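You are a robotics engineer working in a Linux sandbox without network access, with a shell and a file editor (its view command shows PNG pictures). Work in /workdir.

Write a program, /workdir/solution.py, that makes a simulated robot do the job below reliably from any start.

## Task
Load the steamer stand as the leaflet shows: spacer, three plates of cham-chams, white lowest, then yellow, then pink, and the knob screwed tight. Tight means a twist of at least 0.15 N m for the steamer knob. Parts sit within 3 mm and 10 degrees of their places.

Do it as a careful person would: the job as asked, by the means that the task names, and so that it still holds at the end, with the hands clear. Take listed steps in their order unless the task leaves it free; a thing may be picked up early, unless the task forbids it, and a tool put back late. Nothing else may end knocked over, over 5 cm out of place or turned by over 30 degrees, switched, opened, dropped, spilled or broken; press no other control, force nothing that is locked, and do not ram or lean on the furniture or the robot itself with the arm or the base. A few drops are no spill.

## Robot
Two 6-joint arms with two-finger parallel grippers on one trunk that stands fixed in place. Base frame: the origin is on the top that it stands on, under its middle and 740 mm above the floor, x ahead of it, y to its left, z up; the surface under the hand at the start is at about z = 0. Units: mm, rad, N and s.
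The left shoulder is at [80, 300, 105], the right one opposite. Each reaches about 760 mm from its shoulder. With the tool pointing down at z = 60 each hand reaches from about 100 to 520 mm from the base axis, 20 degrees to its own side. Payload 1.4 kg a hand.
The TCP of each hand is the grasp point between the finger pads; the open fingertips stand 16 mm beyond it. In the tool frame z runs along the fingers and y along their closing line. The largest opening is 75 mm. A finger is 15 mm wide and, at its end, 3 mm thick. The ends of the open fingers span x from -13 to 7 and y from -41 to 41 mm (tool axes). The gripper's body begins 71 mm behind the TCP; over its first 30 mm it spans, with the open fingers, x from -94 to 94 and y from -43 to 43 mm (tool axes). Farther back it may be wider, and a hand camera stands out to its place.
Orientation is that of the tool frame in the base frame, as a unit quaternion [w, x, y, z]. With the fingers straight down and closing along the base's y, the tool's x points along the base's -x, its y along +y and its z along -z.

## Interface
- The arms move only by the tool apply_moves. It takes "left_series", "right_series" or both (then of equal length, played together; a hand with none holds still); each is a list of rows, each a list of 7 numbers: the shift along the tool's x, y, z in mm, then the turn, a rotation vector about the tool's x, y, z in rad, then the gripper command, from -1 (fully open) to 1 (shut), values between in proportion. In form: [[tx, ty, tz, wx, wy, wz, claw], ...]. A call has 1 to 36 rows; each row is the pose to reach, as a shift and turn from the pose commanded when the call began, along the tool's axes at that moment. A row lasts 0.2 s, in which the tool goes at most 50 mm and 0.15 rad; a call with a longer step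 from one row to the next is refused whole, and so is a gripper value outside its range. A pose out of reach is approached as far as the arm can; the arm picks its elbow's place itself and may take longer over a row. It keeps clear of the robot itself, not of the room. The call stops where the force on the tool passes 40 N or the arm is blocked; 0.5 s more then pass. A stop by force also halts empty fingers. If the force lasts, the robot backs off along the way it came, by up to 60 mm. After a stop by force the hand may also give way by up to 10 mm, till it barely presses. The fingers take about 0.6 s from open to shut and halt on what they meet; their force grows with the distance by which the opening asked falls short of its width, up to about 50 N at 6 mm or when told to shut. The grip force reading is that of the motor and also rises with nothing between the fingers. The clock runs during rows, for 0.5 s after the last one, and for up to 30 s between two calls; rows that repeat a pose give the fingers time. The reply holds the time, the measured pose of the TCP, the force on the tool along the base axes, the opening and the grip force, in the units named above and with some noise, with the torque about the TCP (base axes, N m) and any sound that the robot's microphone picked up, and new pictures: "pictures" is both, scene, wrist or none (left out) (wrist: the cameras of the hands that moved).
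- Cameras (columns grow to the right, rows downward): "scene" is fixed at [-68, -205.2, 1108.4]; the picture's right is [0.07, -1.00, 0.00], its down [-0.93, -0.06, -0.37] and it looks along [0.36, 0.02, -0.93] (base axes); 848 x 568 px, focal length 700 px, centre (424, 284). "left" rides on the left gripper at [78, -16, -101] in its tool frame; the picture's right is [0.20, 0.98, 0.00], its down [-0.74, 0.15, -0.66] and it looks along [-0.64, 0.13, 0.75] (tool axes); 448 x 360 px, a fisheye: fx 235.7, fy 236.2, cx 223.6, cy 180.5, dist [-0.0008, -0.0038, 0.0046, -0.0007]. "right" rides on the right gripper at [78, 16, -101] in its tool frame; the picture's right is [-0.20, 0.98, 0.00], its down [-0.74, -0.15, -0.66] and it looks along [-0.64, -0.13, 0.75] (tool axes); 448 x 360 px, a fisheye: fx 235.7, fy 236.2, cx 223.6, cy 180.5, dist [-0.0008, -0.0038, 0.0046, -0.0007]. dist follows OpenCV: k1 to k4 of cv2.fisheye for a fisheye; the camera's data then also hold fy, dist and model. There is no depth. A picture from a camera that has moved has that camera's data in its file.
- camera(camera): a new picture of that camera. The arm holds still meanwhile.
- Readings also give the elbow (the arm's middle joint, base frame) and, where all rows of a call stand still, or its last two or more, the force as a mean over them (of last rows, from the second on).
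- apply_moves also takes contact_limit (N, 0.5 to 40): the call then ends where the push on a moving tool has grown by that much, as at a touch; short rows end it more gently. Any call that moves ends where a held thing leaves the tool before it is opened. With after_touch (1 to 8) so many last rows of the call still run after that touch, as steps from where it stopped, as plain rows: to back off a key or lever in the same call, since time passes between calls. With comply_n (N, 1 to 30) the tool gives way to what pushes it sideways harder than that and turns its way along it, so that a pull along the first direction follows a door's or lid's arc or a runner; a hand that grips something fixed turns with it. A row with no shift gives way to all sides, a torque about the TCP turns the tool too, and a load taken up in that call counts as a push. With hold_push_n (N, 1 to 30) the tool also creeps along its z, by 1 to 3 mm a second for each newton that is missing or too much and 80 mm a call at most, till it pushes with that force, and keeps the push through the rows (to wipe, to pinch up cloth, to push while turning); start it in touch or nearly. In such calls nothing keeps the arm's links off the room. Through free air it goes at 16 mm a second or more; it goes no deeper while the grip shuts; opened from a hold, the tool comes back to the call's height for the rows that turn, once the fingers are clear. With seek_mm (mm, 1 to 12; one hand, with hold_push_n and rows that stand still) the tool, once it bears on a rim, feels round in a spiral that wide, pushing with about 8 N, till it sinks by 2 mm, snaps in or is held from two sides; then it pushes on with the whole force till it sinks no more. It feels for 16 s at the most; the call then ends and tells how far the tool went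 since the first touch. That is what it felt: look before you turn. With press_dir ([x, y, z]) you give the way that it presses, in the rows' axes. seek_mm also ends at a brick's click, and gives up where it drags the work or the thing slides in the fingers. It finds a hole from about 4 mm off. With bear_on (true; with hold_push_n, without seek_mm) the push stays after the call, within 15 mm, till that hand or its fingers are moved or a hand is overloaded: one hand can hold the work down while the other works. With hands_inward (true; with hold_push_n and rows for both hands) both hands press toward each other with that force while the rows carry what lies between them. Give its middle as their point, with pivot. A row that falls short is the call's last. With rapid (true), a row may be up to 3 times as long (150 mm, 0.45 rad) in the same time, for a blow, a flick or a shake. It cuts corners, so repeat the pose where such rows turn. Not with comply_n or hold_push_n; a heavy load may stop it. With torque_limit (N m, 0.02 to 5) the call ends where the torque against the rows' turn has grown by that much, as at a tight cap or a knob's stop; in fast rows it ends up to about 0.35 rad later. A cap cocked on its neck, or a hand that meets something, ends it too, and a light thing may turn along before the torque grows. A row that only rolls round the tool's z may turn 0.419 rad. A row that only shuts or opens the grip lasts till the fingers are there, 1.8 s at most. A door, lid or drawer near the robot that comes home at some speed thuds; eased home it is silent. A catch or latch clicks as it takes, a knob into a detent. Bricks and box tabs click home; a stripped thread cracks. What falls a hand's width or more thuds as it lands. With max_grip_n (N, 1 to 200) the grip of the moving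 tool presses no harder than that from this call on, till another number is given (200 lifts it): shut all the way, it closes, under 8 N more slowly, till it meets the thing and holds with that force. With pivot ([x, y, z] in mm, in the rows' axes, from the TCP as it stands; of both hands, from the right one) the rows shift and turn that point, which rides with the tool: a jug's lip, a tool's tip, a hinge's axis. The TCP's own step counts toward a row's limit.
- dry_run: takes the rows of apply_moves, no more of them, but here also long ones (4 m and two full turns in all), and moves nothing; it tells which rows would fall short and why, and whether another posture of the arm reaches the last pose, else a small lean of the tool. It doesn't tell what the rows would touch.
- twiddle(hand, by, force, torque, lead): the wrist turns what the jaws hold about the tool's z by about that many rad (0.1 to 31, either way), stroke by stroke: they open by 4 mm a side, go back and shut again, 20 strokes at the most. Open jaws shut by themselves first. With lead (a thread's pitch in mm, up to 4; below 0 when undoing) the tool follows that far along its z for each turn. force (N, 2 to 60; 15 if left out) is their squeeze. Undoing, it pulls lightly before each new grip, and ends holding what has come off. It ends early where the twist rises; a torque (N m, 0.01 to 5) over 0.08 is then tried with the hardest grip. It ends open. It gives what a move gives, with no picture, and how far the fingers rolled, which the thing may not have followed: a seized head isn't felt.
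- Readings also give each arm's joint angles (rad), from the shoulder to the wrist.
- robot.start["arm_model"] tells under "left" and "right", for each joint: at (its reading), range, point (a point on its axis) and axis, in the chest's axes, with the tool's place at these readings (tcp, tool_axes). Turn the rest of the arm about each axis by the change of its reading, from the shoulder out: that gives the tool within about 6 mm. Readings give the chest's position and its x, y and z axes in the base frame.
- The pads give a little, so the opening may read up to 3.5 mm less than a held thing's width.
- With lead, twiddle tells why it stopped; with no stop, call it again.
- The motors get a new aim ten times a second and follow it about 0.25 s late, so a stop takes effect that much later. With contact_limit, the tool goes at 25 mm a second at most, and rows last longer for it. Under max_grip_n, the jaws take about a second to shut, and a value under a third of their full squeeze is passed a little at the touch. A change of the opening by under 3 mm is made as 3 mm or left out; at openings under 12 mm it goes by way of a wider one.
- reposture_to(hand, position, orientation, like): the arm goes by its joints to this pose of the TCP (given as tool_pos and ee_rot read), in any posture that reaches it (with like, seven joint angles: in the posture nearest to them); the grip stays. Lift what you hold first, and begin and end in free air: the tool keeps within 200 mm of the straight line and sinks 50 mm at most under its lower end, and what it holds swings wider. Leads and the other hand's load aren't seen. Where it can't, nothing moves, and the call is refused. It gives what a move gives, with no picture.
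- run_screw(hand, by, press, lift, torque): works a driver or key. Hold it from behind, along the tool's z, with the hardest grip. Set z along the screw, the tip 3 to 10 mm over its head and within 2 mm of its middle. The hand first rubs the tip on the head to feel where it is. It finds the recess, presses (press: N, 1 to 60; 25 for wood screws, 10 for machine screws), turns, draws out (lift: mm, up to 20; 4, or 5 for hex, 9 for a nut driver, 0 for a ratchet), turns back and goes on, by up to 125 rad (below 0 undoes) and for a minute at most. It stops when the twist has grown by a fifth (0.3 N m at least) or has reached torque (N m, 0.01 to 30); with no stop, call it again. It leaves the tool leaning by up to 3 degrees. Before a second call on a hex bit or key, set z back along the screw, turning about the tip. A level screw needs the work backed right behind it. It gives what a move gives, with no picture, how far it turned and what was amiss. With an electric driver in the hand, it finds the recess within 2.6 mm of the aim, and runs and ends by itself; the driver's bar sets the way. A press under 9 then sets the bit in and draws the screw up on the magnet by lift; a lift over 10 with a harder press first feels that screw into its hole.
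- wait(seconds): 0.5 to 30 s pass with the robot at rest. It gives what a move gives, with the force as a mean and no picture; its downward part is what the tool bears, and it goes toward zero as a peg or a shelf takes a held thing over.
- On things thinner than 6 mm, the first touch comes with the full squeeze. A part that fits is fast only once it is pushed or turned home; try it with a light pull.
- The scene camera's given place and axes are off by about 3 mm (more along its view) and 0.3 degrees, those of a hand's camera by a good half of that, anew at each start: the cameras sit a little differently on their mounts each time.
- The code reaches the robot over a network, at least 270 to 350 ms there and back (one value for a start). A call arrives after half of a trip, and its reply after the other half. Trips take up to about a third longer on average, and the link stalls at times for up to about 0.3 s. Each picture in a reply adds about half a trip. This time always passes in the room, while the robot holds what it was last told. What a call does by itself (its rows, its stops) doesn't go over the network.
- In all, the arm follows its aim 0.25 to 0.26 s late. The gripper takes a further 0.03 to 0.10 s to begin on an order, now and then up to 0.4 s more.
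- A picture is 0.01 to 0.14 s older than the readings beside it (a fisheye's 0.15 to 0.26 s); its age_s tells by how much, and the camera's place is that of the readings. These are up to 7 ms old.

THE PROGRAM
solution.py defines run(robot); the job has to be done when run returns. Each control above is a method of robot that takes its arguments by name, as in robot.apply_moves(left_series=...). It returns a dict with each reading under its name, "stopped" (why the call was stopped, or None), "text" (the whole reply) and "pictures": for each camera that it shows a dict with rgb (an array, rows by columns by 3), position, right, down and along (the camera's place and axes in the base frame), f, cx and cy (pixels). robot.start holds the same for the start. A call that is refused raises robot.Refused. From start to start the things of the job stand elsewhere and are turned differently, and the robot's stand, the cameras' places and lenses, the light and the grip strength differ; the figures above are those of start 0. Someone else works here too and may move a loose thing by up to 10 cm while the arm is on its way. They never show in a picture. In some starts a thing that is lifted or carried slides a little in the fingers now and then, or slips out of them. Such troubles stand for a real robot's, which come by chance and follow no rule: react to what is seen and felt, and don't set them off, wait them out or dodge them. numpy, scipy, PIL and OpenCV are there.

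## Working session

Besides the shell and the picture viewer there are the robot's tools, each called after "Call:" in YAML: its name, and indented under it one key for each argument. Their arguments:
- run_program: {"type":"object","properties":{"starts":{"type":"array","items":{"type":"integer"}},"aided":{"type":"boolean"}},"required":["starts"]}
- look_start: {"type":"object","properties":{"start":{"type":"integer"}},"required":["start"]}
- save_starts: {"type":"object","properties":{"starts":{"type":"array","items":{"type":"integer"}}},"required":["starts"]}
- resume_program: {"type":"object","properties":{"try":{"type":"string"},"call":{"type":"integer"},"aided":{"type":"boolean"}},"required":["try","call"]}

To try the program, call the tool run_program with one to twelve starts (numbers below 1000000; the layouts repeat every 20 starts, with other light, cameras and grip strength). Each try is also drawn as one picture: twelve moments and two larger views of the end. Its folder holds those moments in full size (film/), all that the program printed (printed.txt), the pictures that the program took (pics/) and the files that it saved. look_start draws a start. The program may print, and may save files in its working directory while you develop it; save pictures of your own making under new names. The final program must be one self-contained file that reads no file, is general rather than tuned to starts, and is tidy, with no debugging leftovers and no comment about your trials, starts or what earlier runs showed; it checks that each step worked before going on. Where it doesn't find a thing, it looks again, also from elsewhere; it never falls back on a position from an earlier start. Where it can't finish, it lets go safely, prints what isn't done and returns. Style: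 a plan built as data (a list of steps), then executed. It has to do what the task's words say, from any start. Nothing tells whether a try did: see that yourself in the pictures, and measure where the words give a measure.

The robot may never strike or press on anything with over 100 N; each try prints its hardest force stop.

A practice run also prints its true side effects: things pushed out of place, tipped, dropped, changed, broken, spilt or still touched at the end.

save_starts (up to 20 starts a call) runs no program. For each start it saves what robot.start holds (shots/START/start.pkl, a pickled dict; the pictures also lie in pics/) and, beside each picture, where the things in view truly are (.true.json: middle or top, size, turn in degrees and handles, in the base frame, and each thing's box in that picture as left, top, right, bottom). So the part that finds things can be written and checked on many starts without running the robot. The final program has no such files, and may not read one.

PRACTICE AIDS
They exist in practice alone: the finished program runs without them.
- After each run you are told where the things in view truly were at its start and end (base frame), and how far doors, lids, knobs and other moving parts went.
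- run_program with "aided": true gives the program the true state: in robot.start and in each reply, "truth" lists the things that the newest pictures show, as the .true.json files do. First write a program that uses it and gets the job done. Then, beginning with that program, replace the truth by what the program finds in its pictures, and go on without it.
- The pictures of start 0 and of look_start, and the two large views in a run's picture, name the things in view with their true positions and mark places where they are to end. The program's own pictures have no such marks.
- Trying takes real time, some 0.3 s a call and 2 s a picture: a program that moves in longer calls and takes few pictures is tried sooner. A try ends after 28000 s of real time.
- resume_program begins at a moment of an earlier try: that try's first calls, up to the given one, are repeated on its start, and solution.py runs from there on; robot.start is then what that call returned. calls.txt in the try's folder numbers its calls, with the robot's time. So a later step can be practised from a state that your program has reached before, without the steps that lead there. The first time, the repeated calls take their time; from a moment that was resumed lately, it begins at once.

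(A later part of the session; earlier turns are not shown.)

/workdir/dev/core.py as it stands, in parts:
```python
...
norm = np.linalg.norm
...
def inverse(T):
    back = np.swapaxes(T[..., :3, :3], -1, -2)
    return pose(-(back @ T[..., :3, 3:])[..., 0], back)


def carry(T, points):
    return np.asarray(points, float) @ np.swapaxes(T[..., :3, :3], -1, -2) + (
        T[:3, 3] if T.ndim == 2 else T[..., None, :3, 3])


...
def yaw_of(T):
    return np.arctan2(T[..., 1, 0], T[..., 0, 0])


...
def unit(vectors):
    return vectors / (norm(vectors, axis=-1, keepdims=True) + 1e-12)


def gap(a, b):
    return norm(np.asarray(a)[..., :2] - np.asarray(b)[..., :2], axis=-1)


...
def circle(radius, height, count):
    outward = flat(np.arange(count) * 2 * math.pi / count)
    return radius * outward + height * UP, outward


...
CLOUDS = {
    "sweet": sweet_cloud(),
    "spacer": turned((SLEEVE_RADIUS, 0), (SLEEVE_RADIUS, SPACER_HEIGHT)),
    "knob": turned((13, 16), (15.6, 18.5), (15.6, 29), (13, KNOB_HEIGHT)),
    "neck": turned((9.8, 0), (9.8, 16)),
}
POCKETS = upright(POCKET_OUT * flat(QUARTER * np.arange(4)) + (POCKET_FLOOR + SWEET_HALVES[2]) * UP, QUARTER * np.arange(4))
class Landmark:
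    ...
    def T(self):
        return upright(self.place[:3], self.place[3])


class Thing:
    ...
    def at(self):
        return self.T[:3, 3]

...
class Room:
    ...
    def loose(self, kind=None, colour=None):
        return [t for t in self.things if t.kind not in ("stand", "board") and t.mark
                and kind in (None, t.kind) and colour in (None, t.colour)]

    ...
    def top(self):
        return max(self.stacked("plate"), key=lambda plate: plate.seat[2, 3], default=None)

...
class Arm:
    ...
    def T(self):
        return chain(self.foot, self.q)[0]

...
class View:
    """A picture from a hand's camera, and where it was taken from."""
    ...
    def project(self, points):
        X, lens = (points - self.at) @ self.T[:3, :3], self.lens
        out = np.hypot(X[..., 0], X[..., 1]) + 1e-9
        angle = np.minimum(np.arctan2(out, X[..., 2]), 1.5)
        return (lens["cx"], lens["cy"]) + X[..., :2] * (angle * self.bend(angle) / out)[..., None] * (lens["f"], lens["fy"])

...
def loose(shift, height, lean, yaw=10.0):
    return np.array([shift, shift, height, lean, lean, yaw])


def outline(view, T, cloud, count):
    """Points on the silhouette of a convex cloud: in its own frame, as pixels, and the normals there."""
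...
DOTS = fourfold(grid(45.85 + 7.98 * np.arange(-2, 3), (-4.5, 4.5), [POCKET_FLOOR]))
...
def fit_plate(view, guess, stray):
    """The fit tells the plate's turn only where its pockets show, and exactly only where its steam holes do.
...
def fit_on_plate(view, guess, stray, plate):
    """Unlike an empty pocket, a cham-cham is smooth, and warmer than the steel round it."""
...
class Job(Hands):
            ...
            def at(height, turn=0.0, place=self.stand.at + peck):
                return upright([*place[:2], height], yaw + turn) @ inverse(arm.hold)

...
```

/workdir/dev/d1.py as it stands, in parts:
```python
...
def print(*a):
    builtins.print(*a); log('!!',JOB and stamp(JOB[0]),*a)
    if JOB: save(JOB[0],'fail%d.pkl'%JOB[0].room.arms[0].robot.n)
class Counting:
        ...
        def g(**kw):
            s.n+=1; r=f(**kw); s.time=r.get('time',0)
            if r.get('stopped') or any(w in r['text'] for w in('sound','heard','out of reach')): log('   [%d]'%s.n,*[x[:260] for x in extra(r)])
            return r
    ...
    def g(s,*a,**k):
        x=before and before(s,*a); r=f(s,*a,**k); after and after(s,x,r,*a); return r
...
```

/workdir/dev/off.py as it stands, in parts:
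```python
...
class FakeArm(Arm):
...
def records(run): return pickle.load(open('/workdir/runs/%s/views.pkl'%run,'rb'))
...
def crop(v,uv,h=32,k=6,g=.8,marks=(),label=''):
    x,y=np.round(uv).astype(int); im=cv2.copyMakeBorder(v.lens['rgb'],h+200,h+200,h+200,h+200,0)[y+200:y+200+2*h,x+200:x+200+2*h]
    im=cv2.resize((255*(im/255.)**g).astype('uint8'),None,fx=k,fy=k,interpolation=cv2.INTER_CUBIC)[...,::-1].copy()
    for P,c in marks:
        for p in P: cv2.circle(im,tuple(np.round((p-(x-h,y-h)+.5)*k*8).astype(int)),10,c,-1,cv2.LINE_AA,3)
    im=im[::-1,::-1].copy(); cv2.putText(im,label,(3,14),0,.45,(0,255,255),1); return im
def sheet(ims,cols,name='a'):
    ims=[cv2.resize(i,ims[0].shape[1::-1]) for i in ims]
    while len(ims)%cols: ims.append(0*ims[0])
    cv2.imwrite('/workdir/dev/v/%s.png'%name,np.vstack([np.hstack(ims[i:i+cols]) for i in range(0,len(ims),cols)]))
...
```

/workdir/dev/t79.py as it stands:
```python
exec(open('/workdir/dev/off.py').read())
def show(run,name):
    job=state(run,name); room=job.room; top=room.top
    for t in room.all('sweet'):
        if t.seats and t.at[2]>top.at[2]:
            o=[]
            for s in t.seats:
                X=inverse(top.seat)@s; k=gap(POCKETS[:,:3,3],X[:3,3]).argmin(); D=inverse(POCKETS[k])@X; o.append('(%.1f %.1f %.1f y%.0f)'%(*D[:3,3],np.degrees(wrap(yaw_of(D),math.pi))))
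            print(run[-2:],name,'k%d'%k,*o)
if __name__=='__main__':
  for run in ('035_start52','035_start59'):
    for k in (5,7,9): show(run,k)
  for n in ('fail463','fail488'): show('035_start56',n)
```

```bash
cd /workdir/dev; cat > t85.py <<'EOF'
exec(open('/workdir/dev/t79.py').read().split("if __name__")[0])
show('036_start67','fail367'); show('036_start68','fail195')
ims=[]
for run,idx in (('036_start67',range(80,85)),('036_start68',range(46,50)),('036_start67',range(98,101))):
    R=records(run)
    for i in idx:
        v=View(R[i]['pic'],FakeArm(R[i])); th=R[i+1]['things']; top=max([t for t in th if t[0]=='plate' and t[3] is not None],key=lambda t:t[2][2,3])
        f=fit_plate(v,top[2],loose(7,7,.04))
        if not f: print(i,'no plate'); continue
        tp=[t for t in R[i]['truth'] if 'plate' in t['name'] and gap(t['centre'],f.at)<20]
        marks=[(v.project(carry(f.T,circle(80,10.2,60)[0])),(0,255,0)),(v.project(carry(f.T,DOTS)),(255,0,0))]; o=''
        for t in th:
            if t[0]=='sweet' and t[3] is not None:
                k=gap(carry(f.T,POCKETS[:,:3,3]),t[2][:3,3]).argmin(); g=fit_on_plate(v,f.T@POCKETS[k],loose(4,.4,.03,.2),f.T)
                if g: D=inverse(f.T@POCKETS[k])@g.T; o+=' k%d(%.1f %.1f) s%d'%(k,*D[:2,3],g.score); marks.append((outline(v,g.T,CLOUDS['sweet'],30)[1],(0,0,255)))
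        print(run[-2:],i,'d%d el%d'%(norm(v.at-f.at),np.degrees(math.asin(unit(v.at-f.at)[2]))),f.at.round(1),'lean',np.degrees(f.T[:2,2]).round(1),'y%.1f sd%.1f'%(np.degrees(yaw_of(f.T)),np.degrees(f.spread[5,5]**.5)),f.met,tp and (tp[0]['yaw'],tp[0].get('tilt')),o)
        ims.append(crop(v,v.project(f.at),110,2,.8,marks,str(i)))
sheet(ims,4)
EOF
python3 t85.py
```

```text
67 fail367 k3 (0.4 -0.8 0.0 y-0) (0.4 -1.3 0.2 y-1) (0.3 -1.6 0.2 y-1) (0.7 -1.6 -0.0 y-3)
67 fail367 k1 (0.8 0.5 -0.0 y-1) (0.6 0.7 0.0 y1) (0.7 0.9 0.0 y0) (1.1 0.4 0.0 y-0)
67 fail367 k2 (0.6 0.1 0.0 y1) (0.6 -0.2 0.1 y-0)
68 fail195 k2 (-0.6 -1.5 -0.0 y2) (-0.7 -1.0 -0.0 y4) (-0.7 -1.5 0.0 y3) (-1.0 -1.4 0.0 y2)
68 fail195 k3 (-4.1 -1.1 0.1 y0) (-3.0 -1.0 -0.0 y1) (-1.3 -0.4 0.1 y3) (-2.8 0.2 0.1 y4)
67 80 d167 el66 [425.8 -14.9  35.3] lean [0.9 0. ] y6.9 sd4.6 {'rim': 74} (6.0, 0)  k3(0.2 -2.2) s39 k1(0.7 0.7) s39
67 81 d238 el39 [425.5 -15.5  35.2] lean [0.5 0.2] y5.4 sd4.6 {'rim': 112} (6.0, 0) 
67 82 d201 el35 [425.6 -16.   35.1] lean [ 0.3 -0.2] y6.9 sd4.6 {'rim': 103} (6.0, 0)  k3(0.6 -1.8) s33 k1(2.1 -0.8) s28 k2(0.8 -0.5) s41
67 83 d207 el34 [425.2 -14.5  35.3] lean [0.3 0.1] y3.9 sd4.6 {'rim': 110} (6.0, 0)  k1(0.9 2.5) s31
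67 84 d237 el39 [425.7 -15.5  35.4] lean [0.4 0.2] y5.9 sd4.6 {'rim': 112} (6.0, 0) 
68 46 d201 el29 [358.8  75.2  35.5] lean [-0.6  1.9] y6.3 sd4.6 {'rim': 109} (8.0, 2)  k2(-1.3 1.3) s32 k3(-1.6 0.2) s42
68 47 d228 el41 [358.2  75.5  35.9] lean [-0.6  1.9] y8.6 sd0.2 {'rim': 92, 'dots': 22} (8.0, 2)  k2(-0.7 -1.0) s26 k3(-1.2 -1.5) s38
68 48 d235 el39 [358.1  75.1  36.3] lean [-0.6  1.8] y8.1 sd0.2 {'rim': 113, 'dots': 27} (8.0, 2)  k2(-1.1 -1.0) s37 k3(-1.3 -1.9) s30
68 49 d256 el44 [358.6  74.9  35.6] lean [-0.4  1.9] y10.3 sd4.6 {'rim': 91} (8.0, 2)  k2(-1.0 -2.5) s41
67 98 d167 el66 [425.9 -15.1  35.2] lean [0.9 0. ] y3.9 sd4.6 {'rim': 74} (6.0, 0)  k3(0.4 0.1) s39 k1(0.7 2.9) s38 k0(-0.4 1.7) s27
67 99 d238 el39 [425.4 -15.4  35.3] lean [0.4 0.2] y5.9 sd4.6 {'rim': 113} (6.0, 0) 
67 100 d200 el35 [425.3 -16.   35.2] lean [ 0.4 -0.2] y6.4 sd4.6 {'rim': 104} (6.0, 0)  k3(0.6 -1.8) s31 k1(2.0 -0.5) s27 k2(0.9 -0.3) s41 k0(2.3 0.0) s32
```

View /workdir/dev/v/a.png

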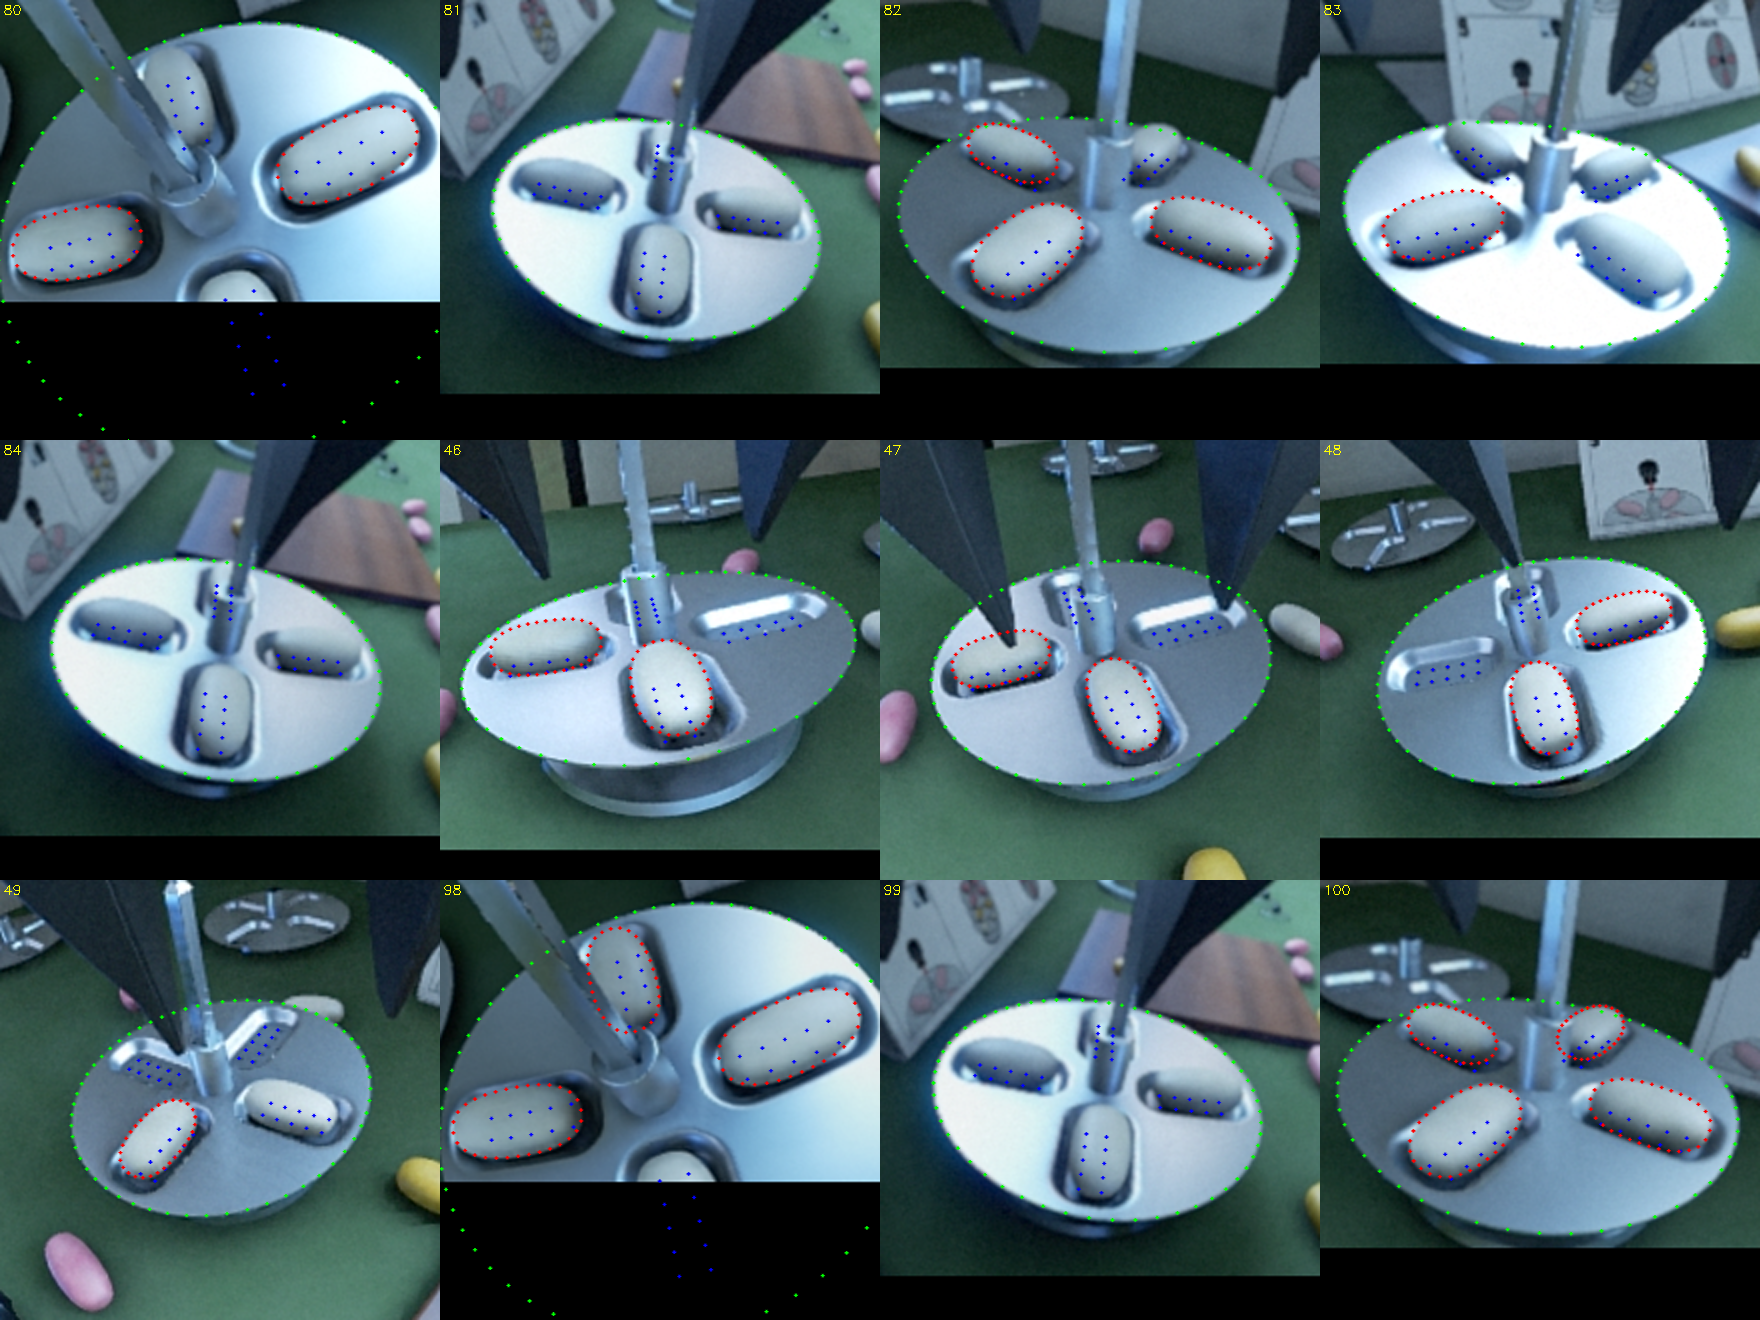

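```bash
cd /workdir/dev; wc -l src/*.py; cat src/b_room.py; cat src/z_run.py
```

```text
   206 src/a_kin.py
   186 src/b_room.py
   359 src/c_arm.py
   206 src/d_view.py
   230 src/e_parts.py
   294 src/f_find.py
   192 src/g_survey.py
   225 src/h_choose.py
   380 src/i_job.py
    43 src/z_run.py
  2321 total


# ---------------------------------------------------------------- the things and the room

PLATE_RIM, PLATE_TOP, POCKET_FLOOR, POCKET_OUT, HUB_HEIGHT = 80.0, 10.2, 3.2, 46.0, 40.0
BASE_RIM, SPACER_SEAT, ROD_TOP, STUD_TOP = 60.0, 11.0, 152.0, 168.0
SLEEVE_RADIUS, SPACER_HEIGHT, BORE_HALF = 9.0, 24.0, 4.2
KNOB_RADIUS, KNOB_HEIGHT = 16.0, 32.0
SWEET_HALVES = np.array([23.0, 12.0, 10.0])
BOARD_HALF, BOARD_TOP = 120.0, 12.0

# The ways a cham-cham can lie, as rolls about its length, and the height of its middle in each.
ROLLS, ROLL_HEIGHTS = rad([0, 47, -47, 90]), np.array([10.0, 11.7, 11.7, 12.0])

# Each kind as cylinders (radius, bottom, top) about its own z; a cham-cham is a capsule about its x.
CYLINDERS = {
    "stand": [(BASE_RIM, 0, 9), (5.7, 0, STUD_TOP)],
    "plate": [(PLATE_RIM, 0, PLATE_TOP), (SLEEVE_RADIUS, 0, HUB_HEIGHT)],
    "spacer": [(SLEEVE_RADIUS, 0, SPACER_HEIGHT)],
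    "knob": [(KNOB_RADIUS, 0, KNOB_HEIGHT)],
    "stack": [(PLATE_RIM, 33, 140), (KNOB_RADIUS, 0, 190)],
}


def turned(*rings):
    """Points on a round part, from rings of (radius, height)."""
    return np.vstack([circle(radius, height, 36)[0] for radius, height in rings])


def sweet_cloud():
    """Points on a cham-cham, a blunt ellipsoid."""
    along, around = grid(np.linspace(-QUARTER, QUARTER, 29), np.arange(28) * math.pi / 14).T
    way = np.c_[np.sin(along), np.cos(along) * np.cos(around), np.cos(along) * np.sin(around)]
    return way / norm(np.c_[way[:, 0], norm(way[:, 1:], 2.3, axis=1)], 2.5, axis=1)[:, None] * SWEET_HALVES


CLOUDS = {
    "sweet": sweet_cloud(),
    "spacer": turned((SLEEVE_RADIUS, 0), (SLEEVE_RADIUS, SPACER_HEIGHT)),
    "knob": turned((13, 16), (15.6, 18.5), (15.6, 29), (13, KNOB_HEIGHT)),
    "neck": turned((9.8, 0), (9.8, 16)),
}
POCKETS = upright(POCKET_OUT * flat(QUARTER * np.arange(4)) + (POCKET_FLOOR + SWEET_HALVES[2]) * UP, QUARTER * np.arange(4))


class Landmark:
    """A place where something rests for a while; sightings of it also calibrate the arms."""

    def __init__(self, T, height=0.0, doubt=0.2):
        self.place, self.height, self.doubt = np.array([*T[:2, 3], height, yaw_of(T)]), height, doubt

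    @property
    def T(self):
        return upright(self.place[:3], self.place[3])


class Thing:
    """It rests at its `mark`, or is held, or sits at its `seat` in the stand's frame (`seats`: as measured)."""

    def __init__(self, kind, T, colour=None):
        self.kind, self.colour, self.T = kind, colour, T
        self.mark, self.seat, self.seats, self.hues, self.plain_sights = None, None, [], [], 0
        self.bed, self.plate, self.askew, self.votes = 0.0, None, False, np.zeros(len(ROLLS))

    def __str__(self):
        return f"{self.colour} cham-cham" if self.colour else self.kind

    @property
    def at(self):
        return self.T[:3, 3]

    @property
    def stacked(self):
        return self.seat is not None

    @property
    def roll(self):
        return 0.0 if self.askew else ROLLS[self.votes.argmax()]

    @property
    def roll_is_sure(self):
        return np.diff(np.sort(self.votes))[-1] >= 12

    def distance(self, points):
        x, y, z = np.moveaxis(carry(inverse(self.T), points), -1, 0)
        if self.kind == "sweet":
            return np.sqrt(np.maximum(np.abs(x) - 11, 0)**2 + y**2 + (1.15 * z)**2) - 12
        if self.kind == "board":
            return outside(outside(np.abs(x) - BOARD_HALF, np.abs(y) - BOARD_HALF), z - BOARD_TOP + 4)
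        out = np.hypot(x, y)
        return np.min([outside(out - r, np.maximum(low - z, z - high)) for r, low, high in CYLINDERS[self.kind]], 0)

    def parts(self):
        """The convex clouds of points that make it up."""
        if self.kind == "sweet":
            return [carry(self.T, CLOUDS["sweet"][::5])]
        return [carry(self.T, turned((r, low), (r, high))) for r, low, high in CYLINDERS.get(self.kind, ())]

    def spheres(self):
        if self.kind == "sweet":
            return np.array([(x, 0, 0, 11) for x in (-12, 0, 12)], float)
        r, low, high = CYLINDERS[self.kind][-1]
        core = [(0, 0, z, r + 1) for z in np.arange(low + r, high, r)]
        r, low, high = CYLINDERS[self.kind][0]
        disc = [(*(out * flat(a))[:2], high / 2, 7) for out in np.arange(r - 6, 20, -18)
                for a in np.linspace(0, 2 * math.pi, int(out / 2.5), endpoint=False)]
        return np.array(core + disc, float)


class Room:
    """What the arms must keep clear of: the things, the walls, low clutter and upright cards."""

    CELL, CLUTTER, FAR = 4.0, 50.0, 505.0
    SPOTS = grid(np.arange(-100, 800, CELL), np.arange(-900, 1000, CELL), [0]).reshape(225, 475, 3)

    def __init__(self):
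        self.things, self.arms, self.found_at = [], [], []
        self.left_wall, self.back_wall = 420.0, 740.0
        by_a_foot = np.min([gap(self.SPOTS, foot) for foot in FOOT.values()], 0) < 130
        self.heights = np.where(by_a_foot, 0, STUD_TOP + 4)
        self.to_cards = self.FAR - self.SPOTS[..., 0]

    def all(self, kind, colour=None):
        return [t for t in self.things if t.kind == kind and colour in (None, t.colour)]

    def one(self, kind):
        return next(iter(self.all(kind)), None)

    def loose(self, kind=None, colour=None):
        return [t for t in self.things if t.kind not in ("stand", "board") and t.mark
                and kind in (None, t.kind) and colour in (None, t.colour)]

    def stacked(self, kind, colour=None):
        return [t for t in self.all(kind, colour) if t.stacked]

    @property
    def top(self):
        return max(self.stacked("plate"), key=lambda plate: plate.seat[2, 3], default=None)

    @property
    def next_seat(self):
        """The height at which the next part will sit on the rod."""
        return SPACER_SEAT + SPACER_HEIGHT * len(self.stacked("spacer")) + HUB_HEIGHT * len(self.stacked("plate"))

    def off_board(self, points):
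        """How far outside the board's edge the points lie."""
        if not (board := self.one("board")):
            return np.full(np.shape(points)[:-1], 999.0)
        return outside(*np.moveaxis(np.abs(carry(inverse(board.T), points))[..., :2] - BOARD_HALF, -1, 0))

    def lay(self, thing):
        """Work out what a resting thing lies on, and so how high it is."""
        off = self.off_board(carry(thing.T, [(0, 0, 0), (-12, 0, 0), (12, 0, 0)]))
        thing.bed = BOARD_TOP * (off[0] < -4)
        thing.askew = thing.kind == "sweet" and off[0] >= -4 and off.min() < 17
        height = thing.bed + (ROLL_HEIGHTS[thing.votes.argmax()] if thing.kind == "sweet" else 0)
        thing.mark.height, thing.mark.doubt = (13.0, 3.0) if thing.askew else (height, 0.5 if thing.kind == "sweet" else 0.2)
        if thing.plate:
            pockets = carry(thing.plate.T, POCKETS[:, :3, 3])
            thing.askew, sunk = True, gap(pockets, thing.at).min() < 6
            thing.mark.height, thing.mark.doubt = (pockets[0, 2], 1.0) if sunk else (pockets[0, 2] + 6, 3.0)

    def put(self, thing, T, plate=None):
        thing.T, thing.seat, thing.mark, thing.plate = T, None, Landmark(T, T[2, 3]), plate
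        self.lay(thing)

    def stack(self, thing, seat):
        thing.T, thing.seat, thing.mark = self.one("stand").T @ seat, seat, None

    def cells(self, points):
        index = np.round((points - self.SPOTS[0, 0]) / self.CELL).astype(int)
        return tuple(np.clip(index[..., k], 0, self.SPOTS.shape[k] - 1) for k in (0, 1))

    def clearance(self, points, radii, skip=(), floor=0.0):
        """The least gap between each set of spheres and the room. The cards lean back."""
        x, y, z = np.moveaxis(points, -1, 0)
        ground = self.heights[self.cells(points)]
        cards = np.maximum(self.to_cards[self.cells(points - z[..., None] * (0.2, 0, 0))], z - 280)
        free = np.min([z - floor, self.left_wall - y, self.back_wall - x, np.hypot(x, y) - 55,
                       np.where(ground > 0, z - ground, 99), cards], 0)
        low, high = points.reshape(-1, 3).min(0), points.reshape(-1, 3).max(0)
        for thing in self.things:
            reach = 80 + {"board": 170, "stand": 170, "stack": 190, "plate": 80}.get(thing.kind, 32)
            if thing not in skip and (thing.at > low - reach).all() and (thing.at < high + reach).all():
                free = np.minimum(free, thing.distance(points))
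        return (free - radii).min(-1)


# ---------------------------------------------------------------- the plan

Step = namedtuple("Step", "what action arguments")
ATTEMPTS = 25

PLAN = [Step("find the parts", Job.survey, ()),
        Step("put the spacer on the stand", Job.thread, ("spacer", 1)),
        Step("clear the space round the stand", Job.make_room, ())]
for level, colour in enumerate(COLOURS, 1):
    PLAN += [Step(f"put plate {level} on the stand", Job.thread, ("plate", level)),
             Step(f"lay the {colour} cham-chams in it", Job.fill, (colour,))]
PLAN += [Step("set the knob on the stud", Job.start_knob, ()),
         Step("screw the knob tight", Job.screw, ()),
         Step("take the hands away", Job.clear_hands, ())]


def perform(job, step, setbacks):
    for attempt in range(ATTEMPTS):
        try:
            if attempt:
                job.recover()
            return step.action(job, *step.arguments)
        except setbacks as setback:
            print(f"{step.what}: {setback}")
    raise Stuck("too many setbacks")


def run(robot):
    room = Room()
    room.arms = [Arm(robot, side, room) for side in FOOT]
    job, setbacks = Job(room, Eyes(room)), (Setback, robot.Refused, np.linalg.LinAlgError)
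    for done, step in enumerate(PLAN):
        try:
            perform(job, step, setbacks)
        except Stuck as stuck:
            for action in (job.get_clear, job.clear_hands):
                with contextlib.suppress(Stuck, *setbacks):
                    action()
            print(f"Giving up ({stuck}). Not done:", "; ".join(step.what for step in PLAN[done:]))
            return
    print("Done.")
```

```bash
cd /workdir/dev; cat src/i_job.py
```

```text
# ---------------------------------------------------------------- handling things

SQUEEZE = {"sweet": 4.4, "spacer": 30, "plate": 200, "knob": 30}
IN_HAND = {"sweet": loose(2, 2, 0.15, 0.2), "spacer": loose(1, 2, 0.04), "plate": loose(4, 4, 0.1), "knob": loose(1, 2, 0.04)}
PECKS = np.vstack([np.zeros(3), circle(1.8, 0, 6)[0], circle(3.6, 0, 10)[0]])
FLAT_WIDTH = 23.35
THREAD_START, PITCH = 161.0, 1.0
TOWING_PUSH, RUNNING_PUSH, TIGHTENING_PUSH, SEATING_TORQUE = 2.0, 3.0, 14.0, 0.2


class Hands(Scout):
    """Picks things up and sets them down."""

    def __init__(self, room, eyes):
        super().__init__(room, eyes)
        self.planner = Planner(room, self)

    def glide(self, arm, T, step=8.0):
        if not arm.slide(T, step):
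            raise Setback(f"the {arm.side} hand was held up")

    def come_down(self, arm, T):
        self.glide(arm, backed_off(T, 8))
        arm.slide(T, 3, backed_off(T, 8))
        return arm.settle(T, 0.65, 4)

    def take(self, move):
        """Look at the thing once more from just above, grip it and lift it."""
        arm, thing = move.arm, move.thing
        planned, roll, colour = thing.T, thing.roll, thing.colour
        self.use(arm)
        above = backed_off(planned @ move.grasp, RISE)
        arm.width = max(looking_width(arm, above), move.opening)
        if thing not in self.look_from(arm, above).seen:
            self.find_again(arm, thing)
            arm.travel(above)
        turn = wrap(yaw_of(thing.T) - yaw_of(planned), math.pi if thing.kind == "sweet" else QUARTER)
        turn *= thing.kind in ("sweet", "plate")
        if (gap(thing.at, planned[:3, 3]) > 6 or abs(turn) > rad(15) or thing.colour != colour
                or (thing.roll != roll and thing.roll_is_sure)):
            raise Setback(f"the {thing} lies otherwise than thought")
        T = upright(thing.at, yaw_of(planned) + turn) @ move.grasp
        arm.grip(move.opening)
        if norm(self.come_down(arm, T)) > 4:
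            raise Setback(f"the hand cannot get down to the {thing}")
        opening = arm.grip(0, SQUEEZE[thing.kind], 8)
        if not GRASPS[thing.kind].width - 7 < opening < move.width + 4:
            self.let_go(arm, move.opening)
            raise Setback(f"the grip on the {thing} failed")
        if thing.kind == "sweet" and move.width == 2 * SWEET_HALVES[1] and not move.relay and opening < FLAT_WIDTH:
            thing.votes[0] = thing.votes.max() - 50
            self.let_go(arm, move.opening)
            raise Setback(f"the {thing} lies on its side")
        arm.held, arm.hold = thing, inverse(arm.T) @ thing.T
        arm.hold[1, 3] = 0.0
        thing.mark, thing.seats = None, []
        self.glide(arm, backed_off(T, RISE))

    def find_again(self, arm, thing):
        """Make sure of a thing that the last picture should have shown."""
        for view in self.tour(arm, thing.at, 3, [thing], until=lambda view: thing in view.seen or thing not in self.room.things):
            if thing in view.seen:
                return
        self.forget(thing)
        raise Setback(f"the {thing} is not where it was")

    def inspect(self, arm):
        """Measure how the held thing sits in the fingers."""
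        view, thing = self.eyes.look(arm), arm.held
        if arm.opening < GRASPS[thing.kind].width - 8:
            raise Setback(f"the {thing} is no longer in the hand")
        clear = view if thing.kind == "plate" else view.unmasked().without([self.room.one("stand")], thing.at)
        if fit := FITS[thing.kind](clear, view.tool @ arm.hold, IN_HAND[thing.kind]):
            arm.hold = inverse(view.tool) @ fit.T
        return view

    def let_go(self, arm, opening):
        arm.grip(opening, 200, 3)
        arm.held = None
        arm.slide(backed_off(arm.T, 20), 6)

    def set_down(self, move, goal_in):
        """Lower the held thing to the pose that goal_in(view) gives, let go of it and look at it."""
        arm, thing = move.arm, move.thing
        arm.travel(backed_off(move.goal @ move.grasp, RISE + 2))
        goal, level = goal_in(self.inspect(arm))
        T = goal @ inverse(arm.hold)
        if thing.kind == "sweet":
            got = goal @ move.grasp @ arm.hold
            T = upright(goal[:3, 3], wrap(yaw_of(goal) - yaw_of(got), math.pi)) @ shifted(goal @ move.grasp, -got[:3, 3])
            T = shifted(T, max(15 * abs(got[2, 0]), 6 * thing.askew) * UP)
        T = landing(T, move.width, level)
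        self.come_down(arm, T)
        self.let_go(arm, move.width + LETTING_GO)
        return T

    def put_aside(self, move):
        arm, thing, spot = move.arm, move.thing, move.goal[:3, 3]
        lies_flat = FLAT_WIDTH < arm.opening < 30
        T = self.set_down(move, lambda view: (move.goal, BOARD_TOP * (self.room.off_board(spot) < 0)))
        thing.votes = 25.0 * (ROLLS == 0) * lies_flat
        self.room.put(thing, upright(spot, yaw_of(move.goal)))
        self.look_back(arm, T)

    def look_back(self, arm, T):
        """Rise from where a thing was set down, and look at it."""
        arm.width = looking_width(arm, backed_off(T, RISE))
        self.glide(arm, backed_off(T, RISE))
        return self.eyes.look(arm)

    def tow(self, plate, arm, T, shift):
        """Hook the shut fingers into a pocket of a plate that is too far off, and draw it nearer."""
        planned = plate.T
        arm.width = LOOKING
        if plate not in self.look_from(arm, backed_off(T, RISE)).seen:
            self.find_again(arm, plate)
            arm.travel(backed_off(T, RISE))
        if gap(plate.at, planned[:3, 3]) > 6 or abs(wrap(yaw_of(plate.T) - yaw_of(planned), QUARTER)) > rad(8):
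            raise Setback("the plate lies otherwise than thought")
        arm.grip(0, SQUEEZE["sweet"], 5)
        self.come_down(arm, T)
        arm.slide(shifted(T, shift), 5, T, push=TOWING_PUSH)
        self.glide(arm, shifted(T, shift + RISE * UP))
        arm.grip(LOOKING, 200)
        plate.T = shifted(planned, shift)
        self.forget(plate)
        self.eyes.look(arm)

    def shift(self, thing):
        """Move a thing to an open spot."""
        if not (move := self.planner.relay(thing)):
            raise Setback(f"no way to take hold of the {thing}")
        self.take(move)
        self.put_aside(move)

    def free_up(self, things):
        """Help things that cannot be taken: tow them or move a neighbour away. Failing that, doubt them."""
        for thing in things:
            if thing.kind == "plate" and min(gap(thing.at, foot) for foot in FOOT.values()) > 550:
                if towing := self.planner.tow(thing):
                    return self.tow(thing, *towing)
            for other in sorted(self.room.loose(), key=lambda other: other.distance(thing.at[None])[0]):
                if other is not thing and other.distance(thing.at[None])[0] < 60 and (move := self.planner.relay(other)):
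                    self.take(move)
                    return self.put_aside(move)
        self.forget(things[0])
        raise Setback(f"no way to take hold of the {things[0]}")

    def choose(self, candidates, goals, onward):
        """A move that takes one of candidates() straight to a goal; stops on the way are made first."""
        for _ in range(8):
            self.search(self.last_seen)
            things, costs = candidates(), {arm: onward(arm) for arm in self.arms}
            if not (move := self.planner.best(things, goals, costs)):
                self.free_up(things)
            elif move.thing.kind == "sweet" and not move.thing.askew and self.make_sure_of_roll(move.thing):
                self.last_seen = move.thing.at
            elif move.relay:
                self.take(move)
                self.put_aside(move)
            else:
                return move
        raise Setback("no move was found")

    def get_clear(self):
        """Bring the hands into the clear and put down what they hold."""
        for arm in self.room.arms:
            thing = arm.held
            if thing and arm.grip(0, rows=3) < GRASPS[thing.kind].width - 8:
                thing.T, arm.held = arm.T, None
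                self.forget(thing)
            if not arm.held:
                arm.grip(max(arm.opening, 34), 200)
            for _ in range(12):
                above = backed_off(arm.T, 15)
                if arm.travel_clearance(arm.q)[0] > 2 or arm.leeway(arm.reach(above)) < 0 or not arm.slide(above):
                    break
            if arm.held:
                self.put_aside(self.planner.rid(arm))

    def recover(self):
        """After a setback: empty the hands, find what is lost and take stray cham-chams off the plates."""
        self.get_clear()
        self.search(self.last_seen)
        for thing in self.room.loose("sweet"):
            if thing.plate:
                self.shift(thing)


class Job(Hands):
    """The steps of the leaflet. Each goes on from where an earlier attempt left off."""

    def survey(self):
        for arm in self.room.arms:
            if arm.T[2, 3] < 200:
                arm.slide(pose([*arm.T[:2, 3], 215], hand_axes(0, rad(30))), 15)
        self.find_discs()
        self.find_small_things()
        self.eyes.anywhere = True

    @property
    def stand(self):
        return self.room.one("stand")

    def sight_stack(self, arm):
        """Measure the stand, or the plate on top of it, with this arm's camera."""
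        target = self.room.top or self.stand
        stack = [thing for thing in self.room.things if thing.stacked] + [self.stand]
        for count in (2, 3):
            views = self.tour(arm, target.at + 20 * UP, count, stack, (190, 230, 280))
            if sum(target in view.seen for view in views) >= count - 1:
                return
        self.eyes.find_stack(views + self.tour(arm, target.at, 3, stack, (300, 350, 400)))
        raise Setback(f"the {target} is not where it was")

    def make_room(self):
        """Move away what the plates on the stand would cover or cut off."""
        for thing in self.room.loose():
            if thing.kind != "plate" and thing in self.room.things and self.planner.cut_off(thing):
                self.shift(thing)

    def bring_to_rod(self, kind):
        """Take a part and enter the stud in its bore. Returns the arm, and the tool's pose for a height and turn."""
        planner = self.planner

        def candidates():
            return [thing for thing in self.room.loose(kind) if planner.shaded(thing)] or self.room.loose(kind)

        goals = self.stand.T @ upright(ON_THE_ROD * UP, QUARTER * np.arange(4))
        move = self.choose(candidates, goals, lambda arm: planner.onto_rod(arm, goals, kind))
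        arm = move.arm
        if kind == "plate":
            self.sight_stack(arm)
        self.take(move)
        if kind != "plate":
            self.sight_stack(arm)
        yaw = yaw_of(move.goal) + wrap(yaw_of(self.stand.T) - yaw_of(move.goal), QUARTER)
        arm.travel(upright([*self.stand.at[:2], OVER_THE_ROD], yaw) @ move.grasp)
        self.inspect(arm)
        if kind != "plate":
            yaw = yaw_of(arm.T @ arm.hold)
        for peck in PECKS:
            def at(height, turn=0.0, place=self.stand.at + peck):
                return upright([*place[:2], height], yaw + turn) @ inverse(arm.hold)

            self.glide(arm, at(STUD_TOP + 3), 4)
            arm.settle(at(STUD_TOP + 3), 0.5, 6)
            arm.slide(at(STUD_TOP - 11), 2, at(STUD_TOP + 3))
            if self.height(arm) < STUD_TOP - 3:
                return arm, at
        raise Setback(f"the {kind} does not go on the rod")

    @staticmethod
    def height(arm):
        return (arm.T @ arm.hold)[2, 3]

    def thread(self, kind, count):
        """Slide a spacer or plate down the square rod, turning it until its bore fits."""
        room = self.room
        while len(room.stacked(kind)) < count:
            arm, at = self.bring_to_rod(kind)
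            thing, last = arm.held, at(STUD_TOP - 11)
            low, high = swing(arm, at(ROD_TOP), rad(52), arm.opening, [thing])
            sweep = [np.arange(0, end, np.copysign(0.14, end))[1:] for end in sorted((low, high), key=abs) if end]
            for turn in [0, *(rad([6, -6, 12, -12]) if kind == "plate" else []), *np.concatenate([[], *sweep])]:
                arm.slide(at(ROD_TOP - 12, turn), 3, last)
                last = at(ROD_TOP - 12, turn)
                if self.height(arm) < ROD_TOP - 4:
                    break
            else:
                raise Setback(f"the {kind} does not slide down the rod")
            heights = np.arange(ROD_TOP - 12, room.next_seat, -2.0)
            free = arm.clearance(arm.reach(np.array([at(z, turn) for z in heights])), arm.opening + LETTING_GO,
                                 room.stacked("plate"))
            lowest = heights[max(np.argmax(np.r_[free < 1, True]) - 1, 0)]
            arm.slide(at(lowest, turn), 6, last)
            if self.height(arm) > lowest + 6:
                raise Setback(f"the {kind} sticks on the rod")
            self.stand.mark = Landmark(upright(self.stand.at, yaw_of(arm.T @ arm.hold)))
            self.stand.T = self.stand.mark.T
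            room.stack(thing, pose(room.next_seat * UP))
            self.let_go(arm, arm.opening + LETTING_GO + 4)
            self.glide(arm, at(OVER_THE_ROD - 20, turn))
            arm.width = LOOKING
            self.sight_stack(arm)

    def sits_well(self, thing):
        """Whether a cham-cham has been seen to lie true in a pocket of the top plate."""
        off = inverse(self.room.top.seat @ POCKETS) @ thing.seat
        return thing.seats and ((norm(off[:, :2, 3], axis=1) < 2.4) & (np.abs(wrap(yaw_of(off), math.pi)) < rad(7))).any()

    def check_seat(self, thing):
        """One that does not sit well, seen from several sides, counts as loose again."""
        enough = len(thing.seats) + 3
        for arm in sorted(self.arms, key=lambda arm: arm.parked):
            if not (self.sits_well(thing) or len(thing.seats) >= enough):
                self.tour(arm, thing.at, 4, [thing], (190, 230), until=lambda view: self.sits_well(thing) or len(thing.seats) >= enough)
        if not self.sits_well(thing):
            self.room.put(thing, thing.T, self.room.top)
            if not thing.seats:
                self.forget(thing)
            raise Setback(f"a {thing} does not sit in its pocket")

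    def fill(self, colour):
        """Lay the four cham-chams of a colour in the top plate's pockets."""
        room, top = self.room, self.room.top
        while True:
            laid = room.stacked("sweet", colour)
            for thing in laid:
                self.check_seat(thing)
            if len(laid) == len(POCKETS):
                return
            empty = np.array([P for P in POCKETS if all(gap((top.T @ P)[:3, 3], other.at) > 20 for other in laid)])
            pockets = np.concatenate([empty, empty @ upright((0, 0, 0), math.pi)])
            move = self.choose(lambda: room.loose("sweet", colour), top.T @ pockets,
                               lambda arm: self.planner.into_pockets(arm, top.T @ pockets))
            pocket = inverse(top.T) @ move.goal
            self.take(move)

            def goal_in(view):
                plate = view.place(top) if top in view.seen else top.T
                return plate @ pocket, plate[2, 3] + PLATE_TOP

            T = self.set_down(move, goal_in)
            room.stack(move.thing, top.seat @ pocket)
            self.look_back(move.arm, T)

    def start_knob(self):
        """Set the knob on the stud."""
        if not self.room.stacked("knob"):
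            arm, at = self.bring_to_rod("knob")
            self.room.stack(arm.held, pose(THREAD_START * UP))
            self.let_go(arm, KNOB_OPENING)
            self.glide(arm, at(OVER_THE_ROD + 10))

    def screw(self):
        """Turn the knob down stroke by stroke. It is tight once the stand, pressed to the table, turns along."""
        knob = self.room.one("knob")
        arm, grasp, low, high = self.planner.strokes(knob)
        self.sight_stack(arm)
        yaw = yaw_of(grasp)

        def at(turn):
            return upright(knob.at, turn) @ grasp

        def twist(end, push, **limit):
            start = wrap(yaw_of(arm.T) - yaw)
            turns = np.r_[[start] * 3, start + (end - start) * eased(2 + int(abs(end - start) / 0.09)), [end] * 3]
            ramp = np.minimum(np.arange(1, len(turns) + 1), np.arange(len(turns))[::-1]) / 3
            return arm.send(arm.reach(at(turns)), push * np.minimum(ramp, 1), **limit)

        arm.width = KNOB_OPENING
        arm.travel(backed_off(at(high), RISE))
        self.come_down(arm, at(high))
        for _ in range(60):
            before, near_the_end = yaw_of(self.stand.T), knob.seat[2, 3] < self.room.next_seat + 1.2
            if arm.grip(0, 50, 4) < 26:
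                raise Setback("the knob is not on the stud")
            if not near_the_end:
                twist(low, RUNNING_PUSH)
            elif not twist(low, TIGHTENING_PUSH, torque_limit=SEATING_TORQUE):
                twist(max(wrap(yaw_of(arm.T) - yaw) - rad(30), low), TIGHTENING_PUSH)
            sunk = PITCH * (high - wrap(yaw_of(arm.T) - yaw)) / (2 * math.pi)
            self.room.stack(knob, pose(max(knob.seat[2, 3] - sunk, self.room.next_seat) * UP))
            arm.grip(KNOB_OPENING, 200, 3)
            twist(high, 0)
            self.eyes.look(arm)
            if abs(wrap(yaw_of(self.stand.T) - before, QUARTER)) > rad(9):
                if near_the_end:
                    return self.glide(arm, backed_off(arm.T, RISE))
                self.room.stack(knob, pose(self.room.next_seat * UP))
            arm.settle(at(high), 0.8, 2)
        raise Stuck("the knob does not get tight")

    def clear_hands(self):
        for arm in self.room.arms:
            arm.width = 0 if arm.held else WIDEST
            arm.park()
```

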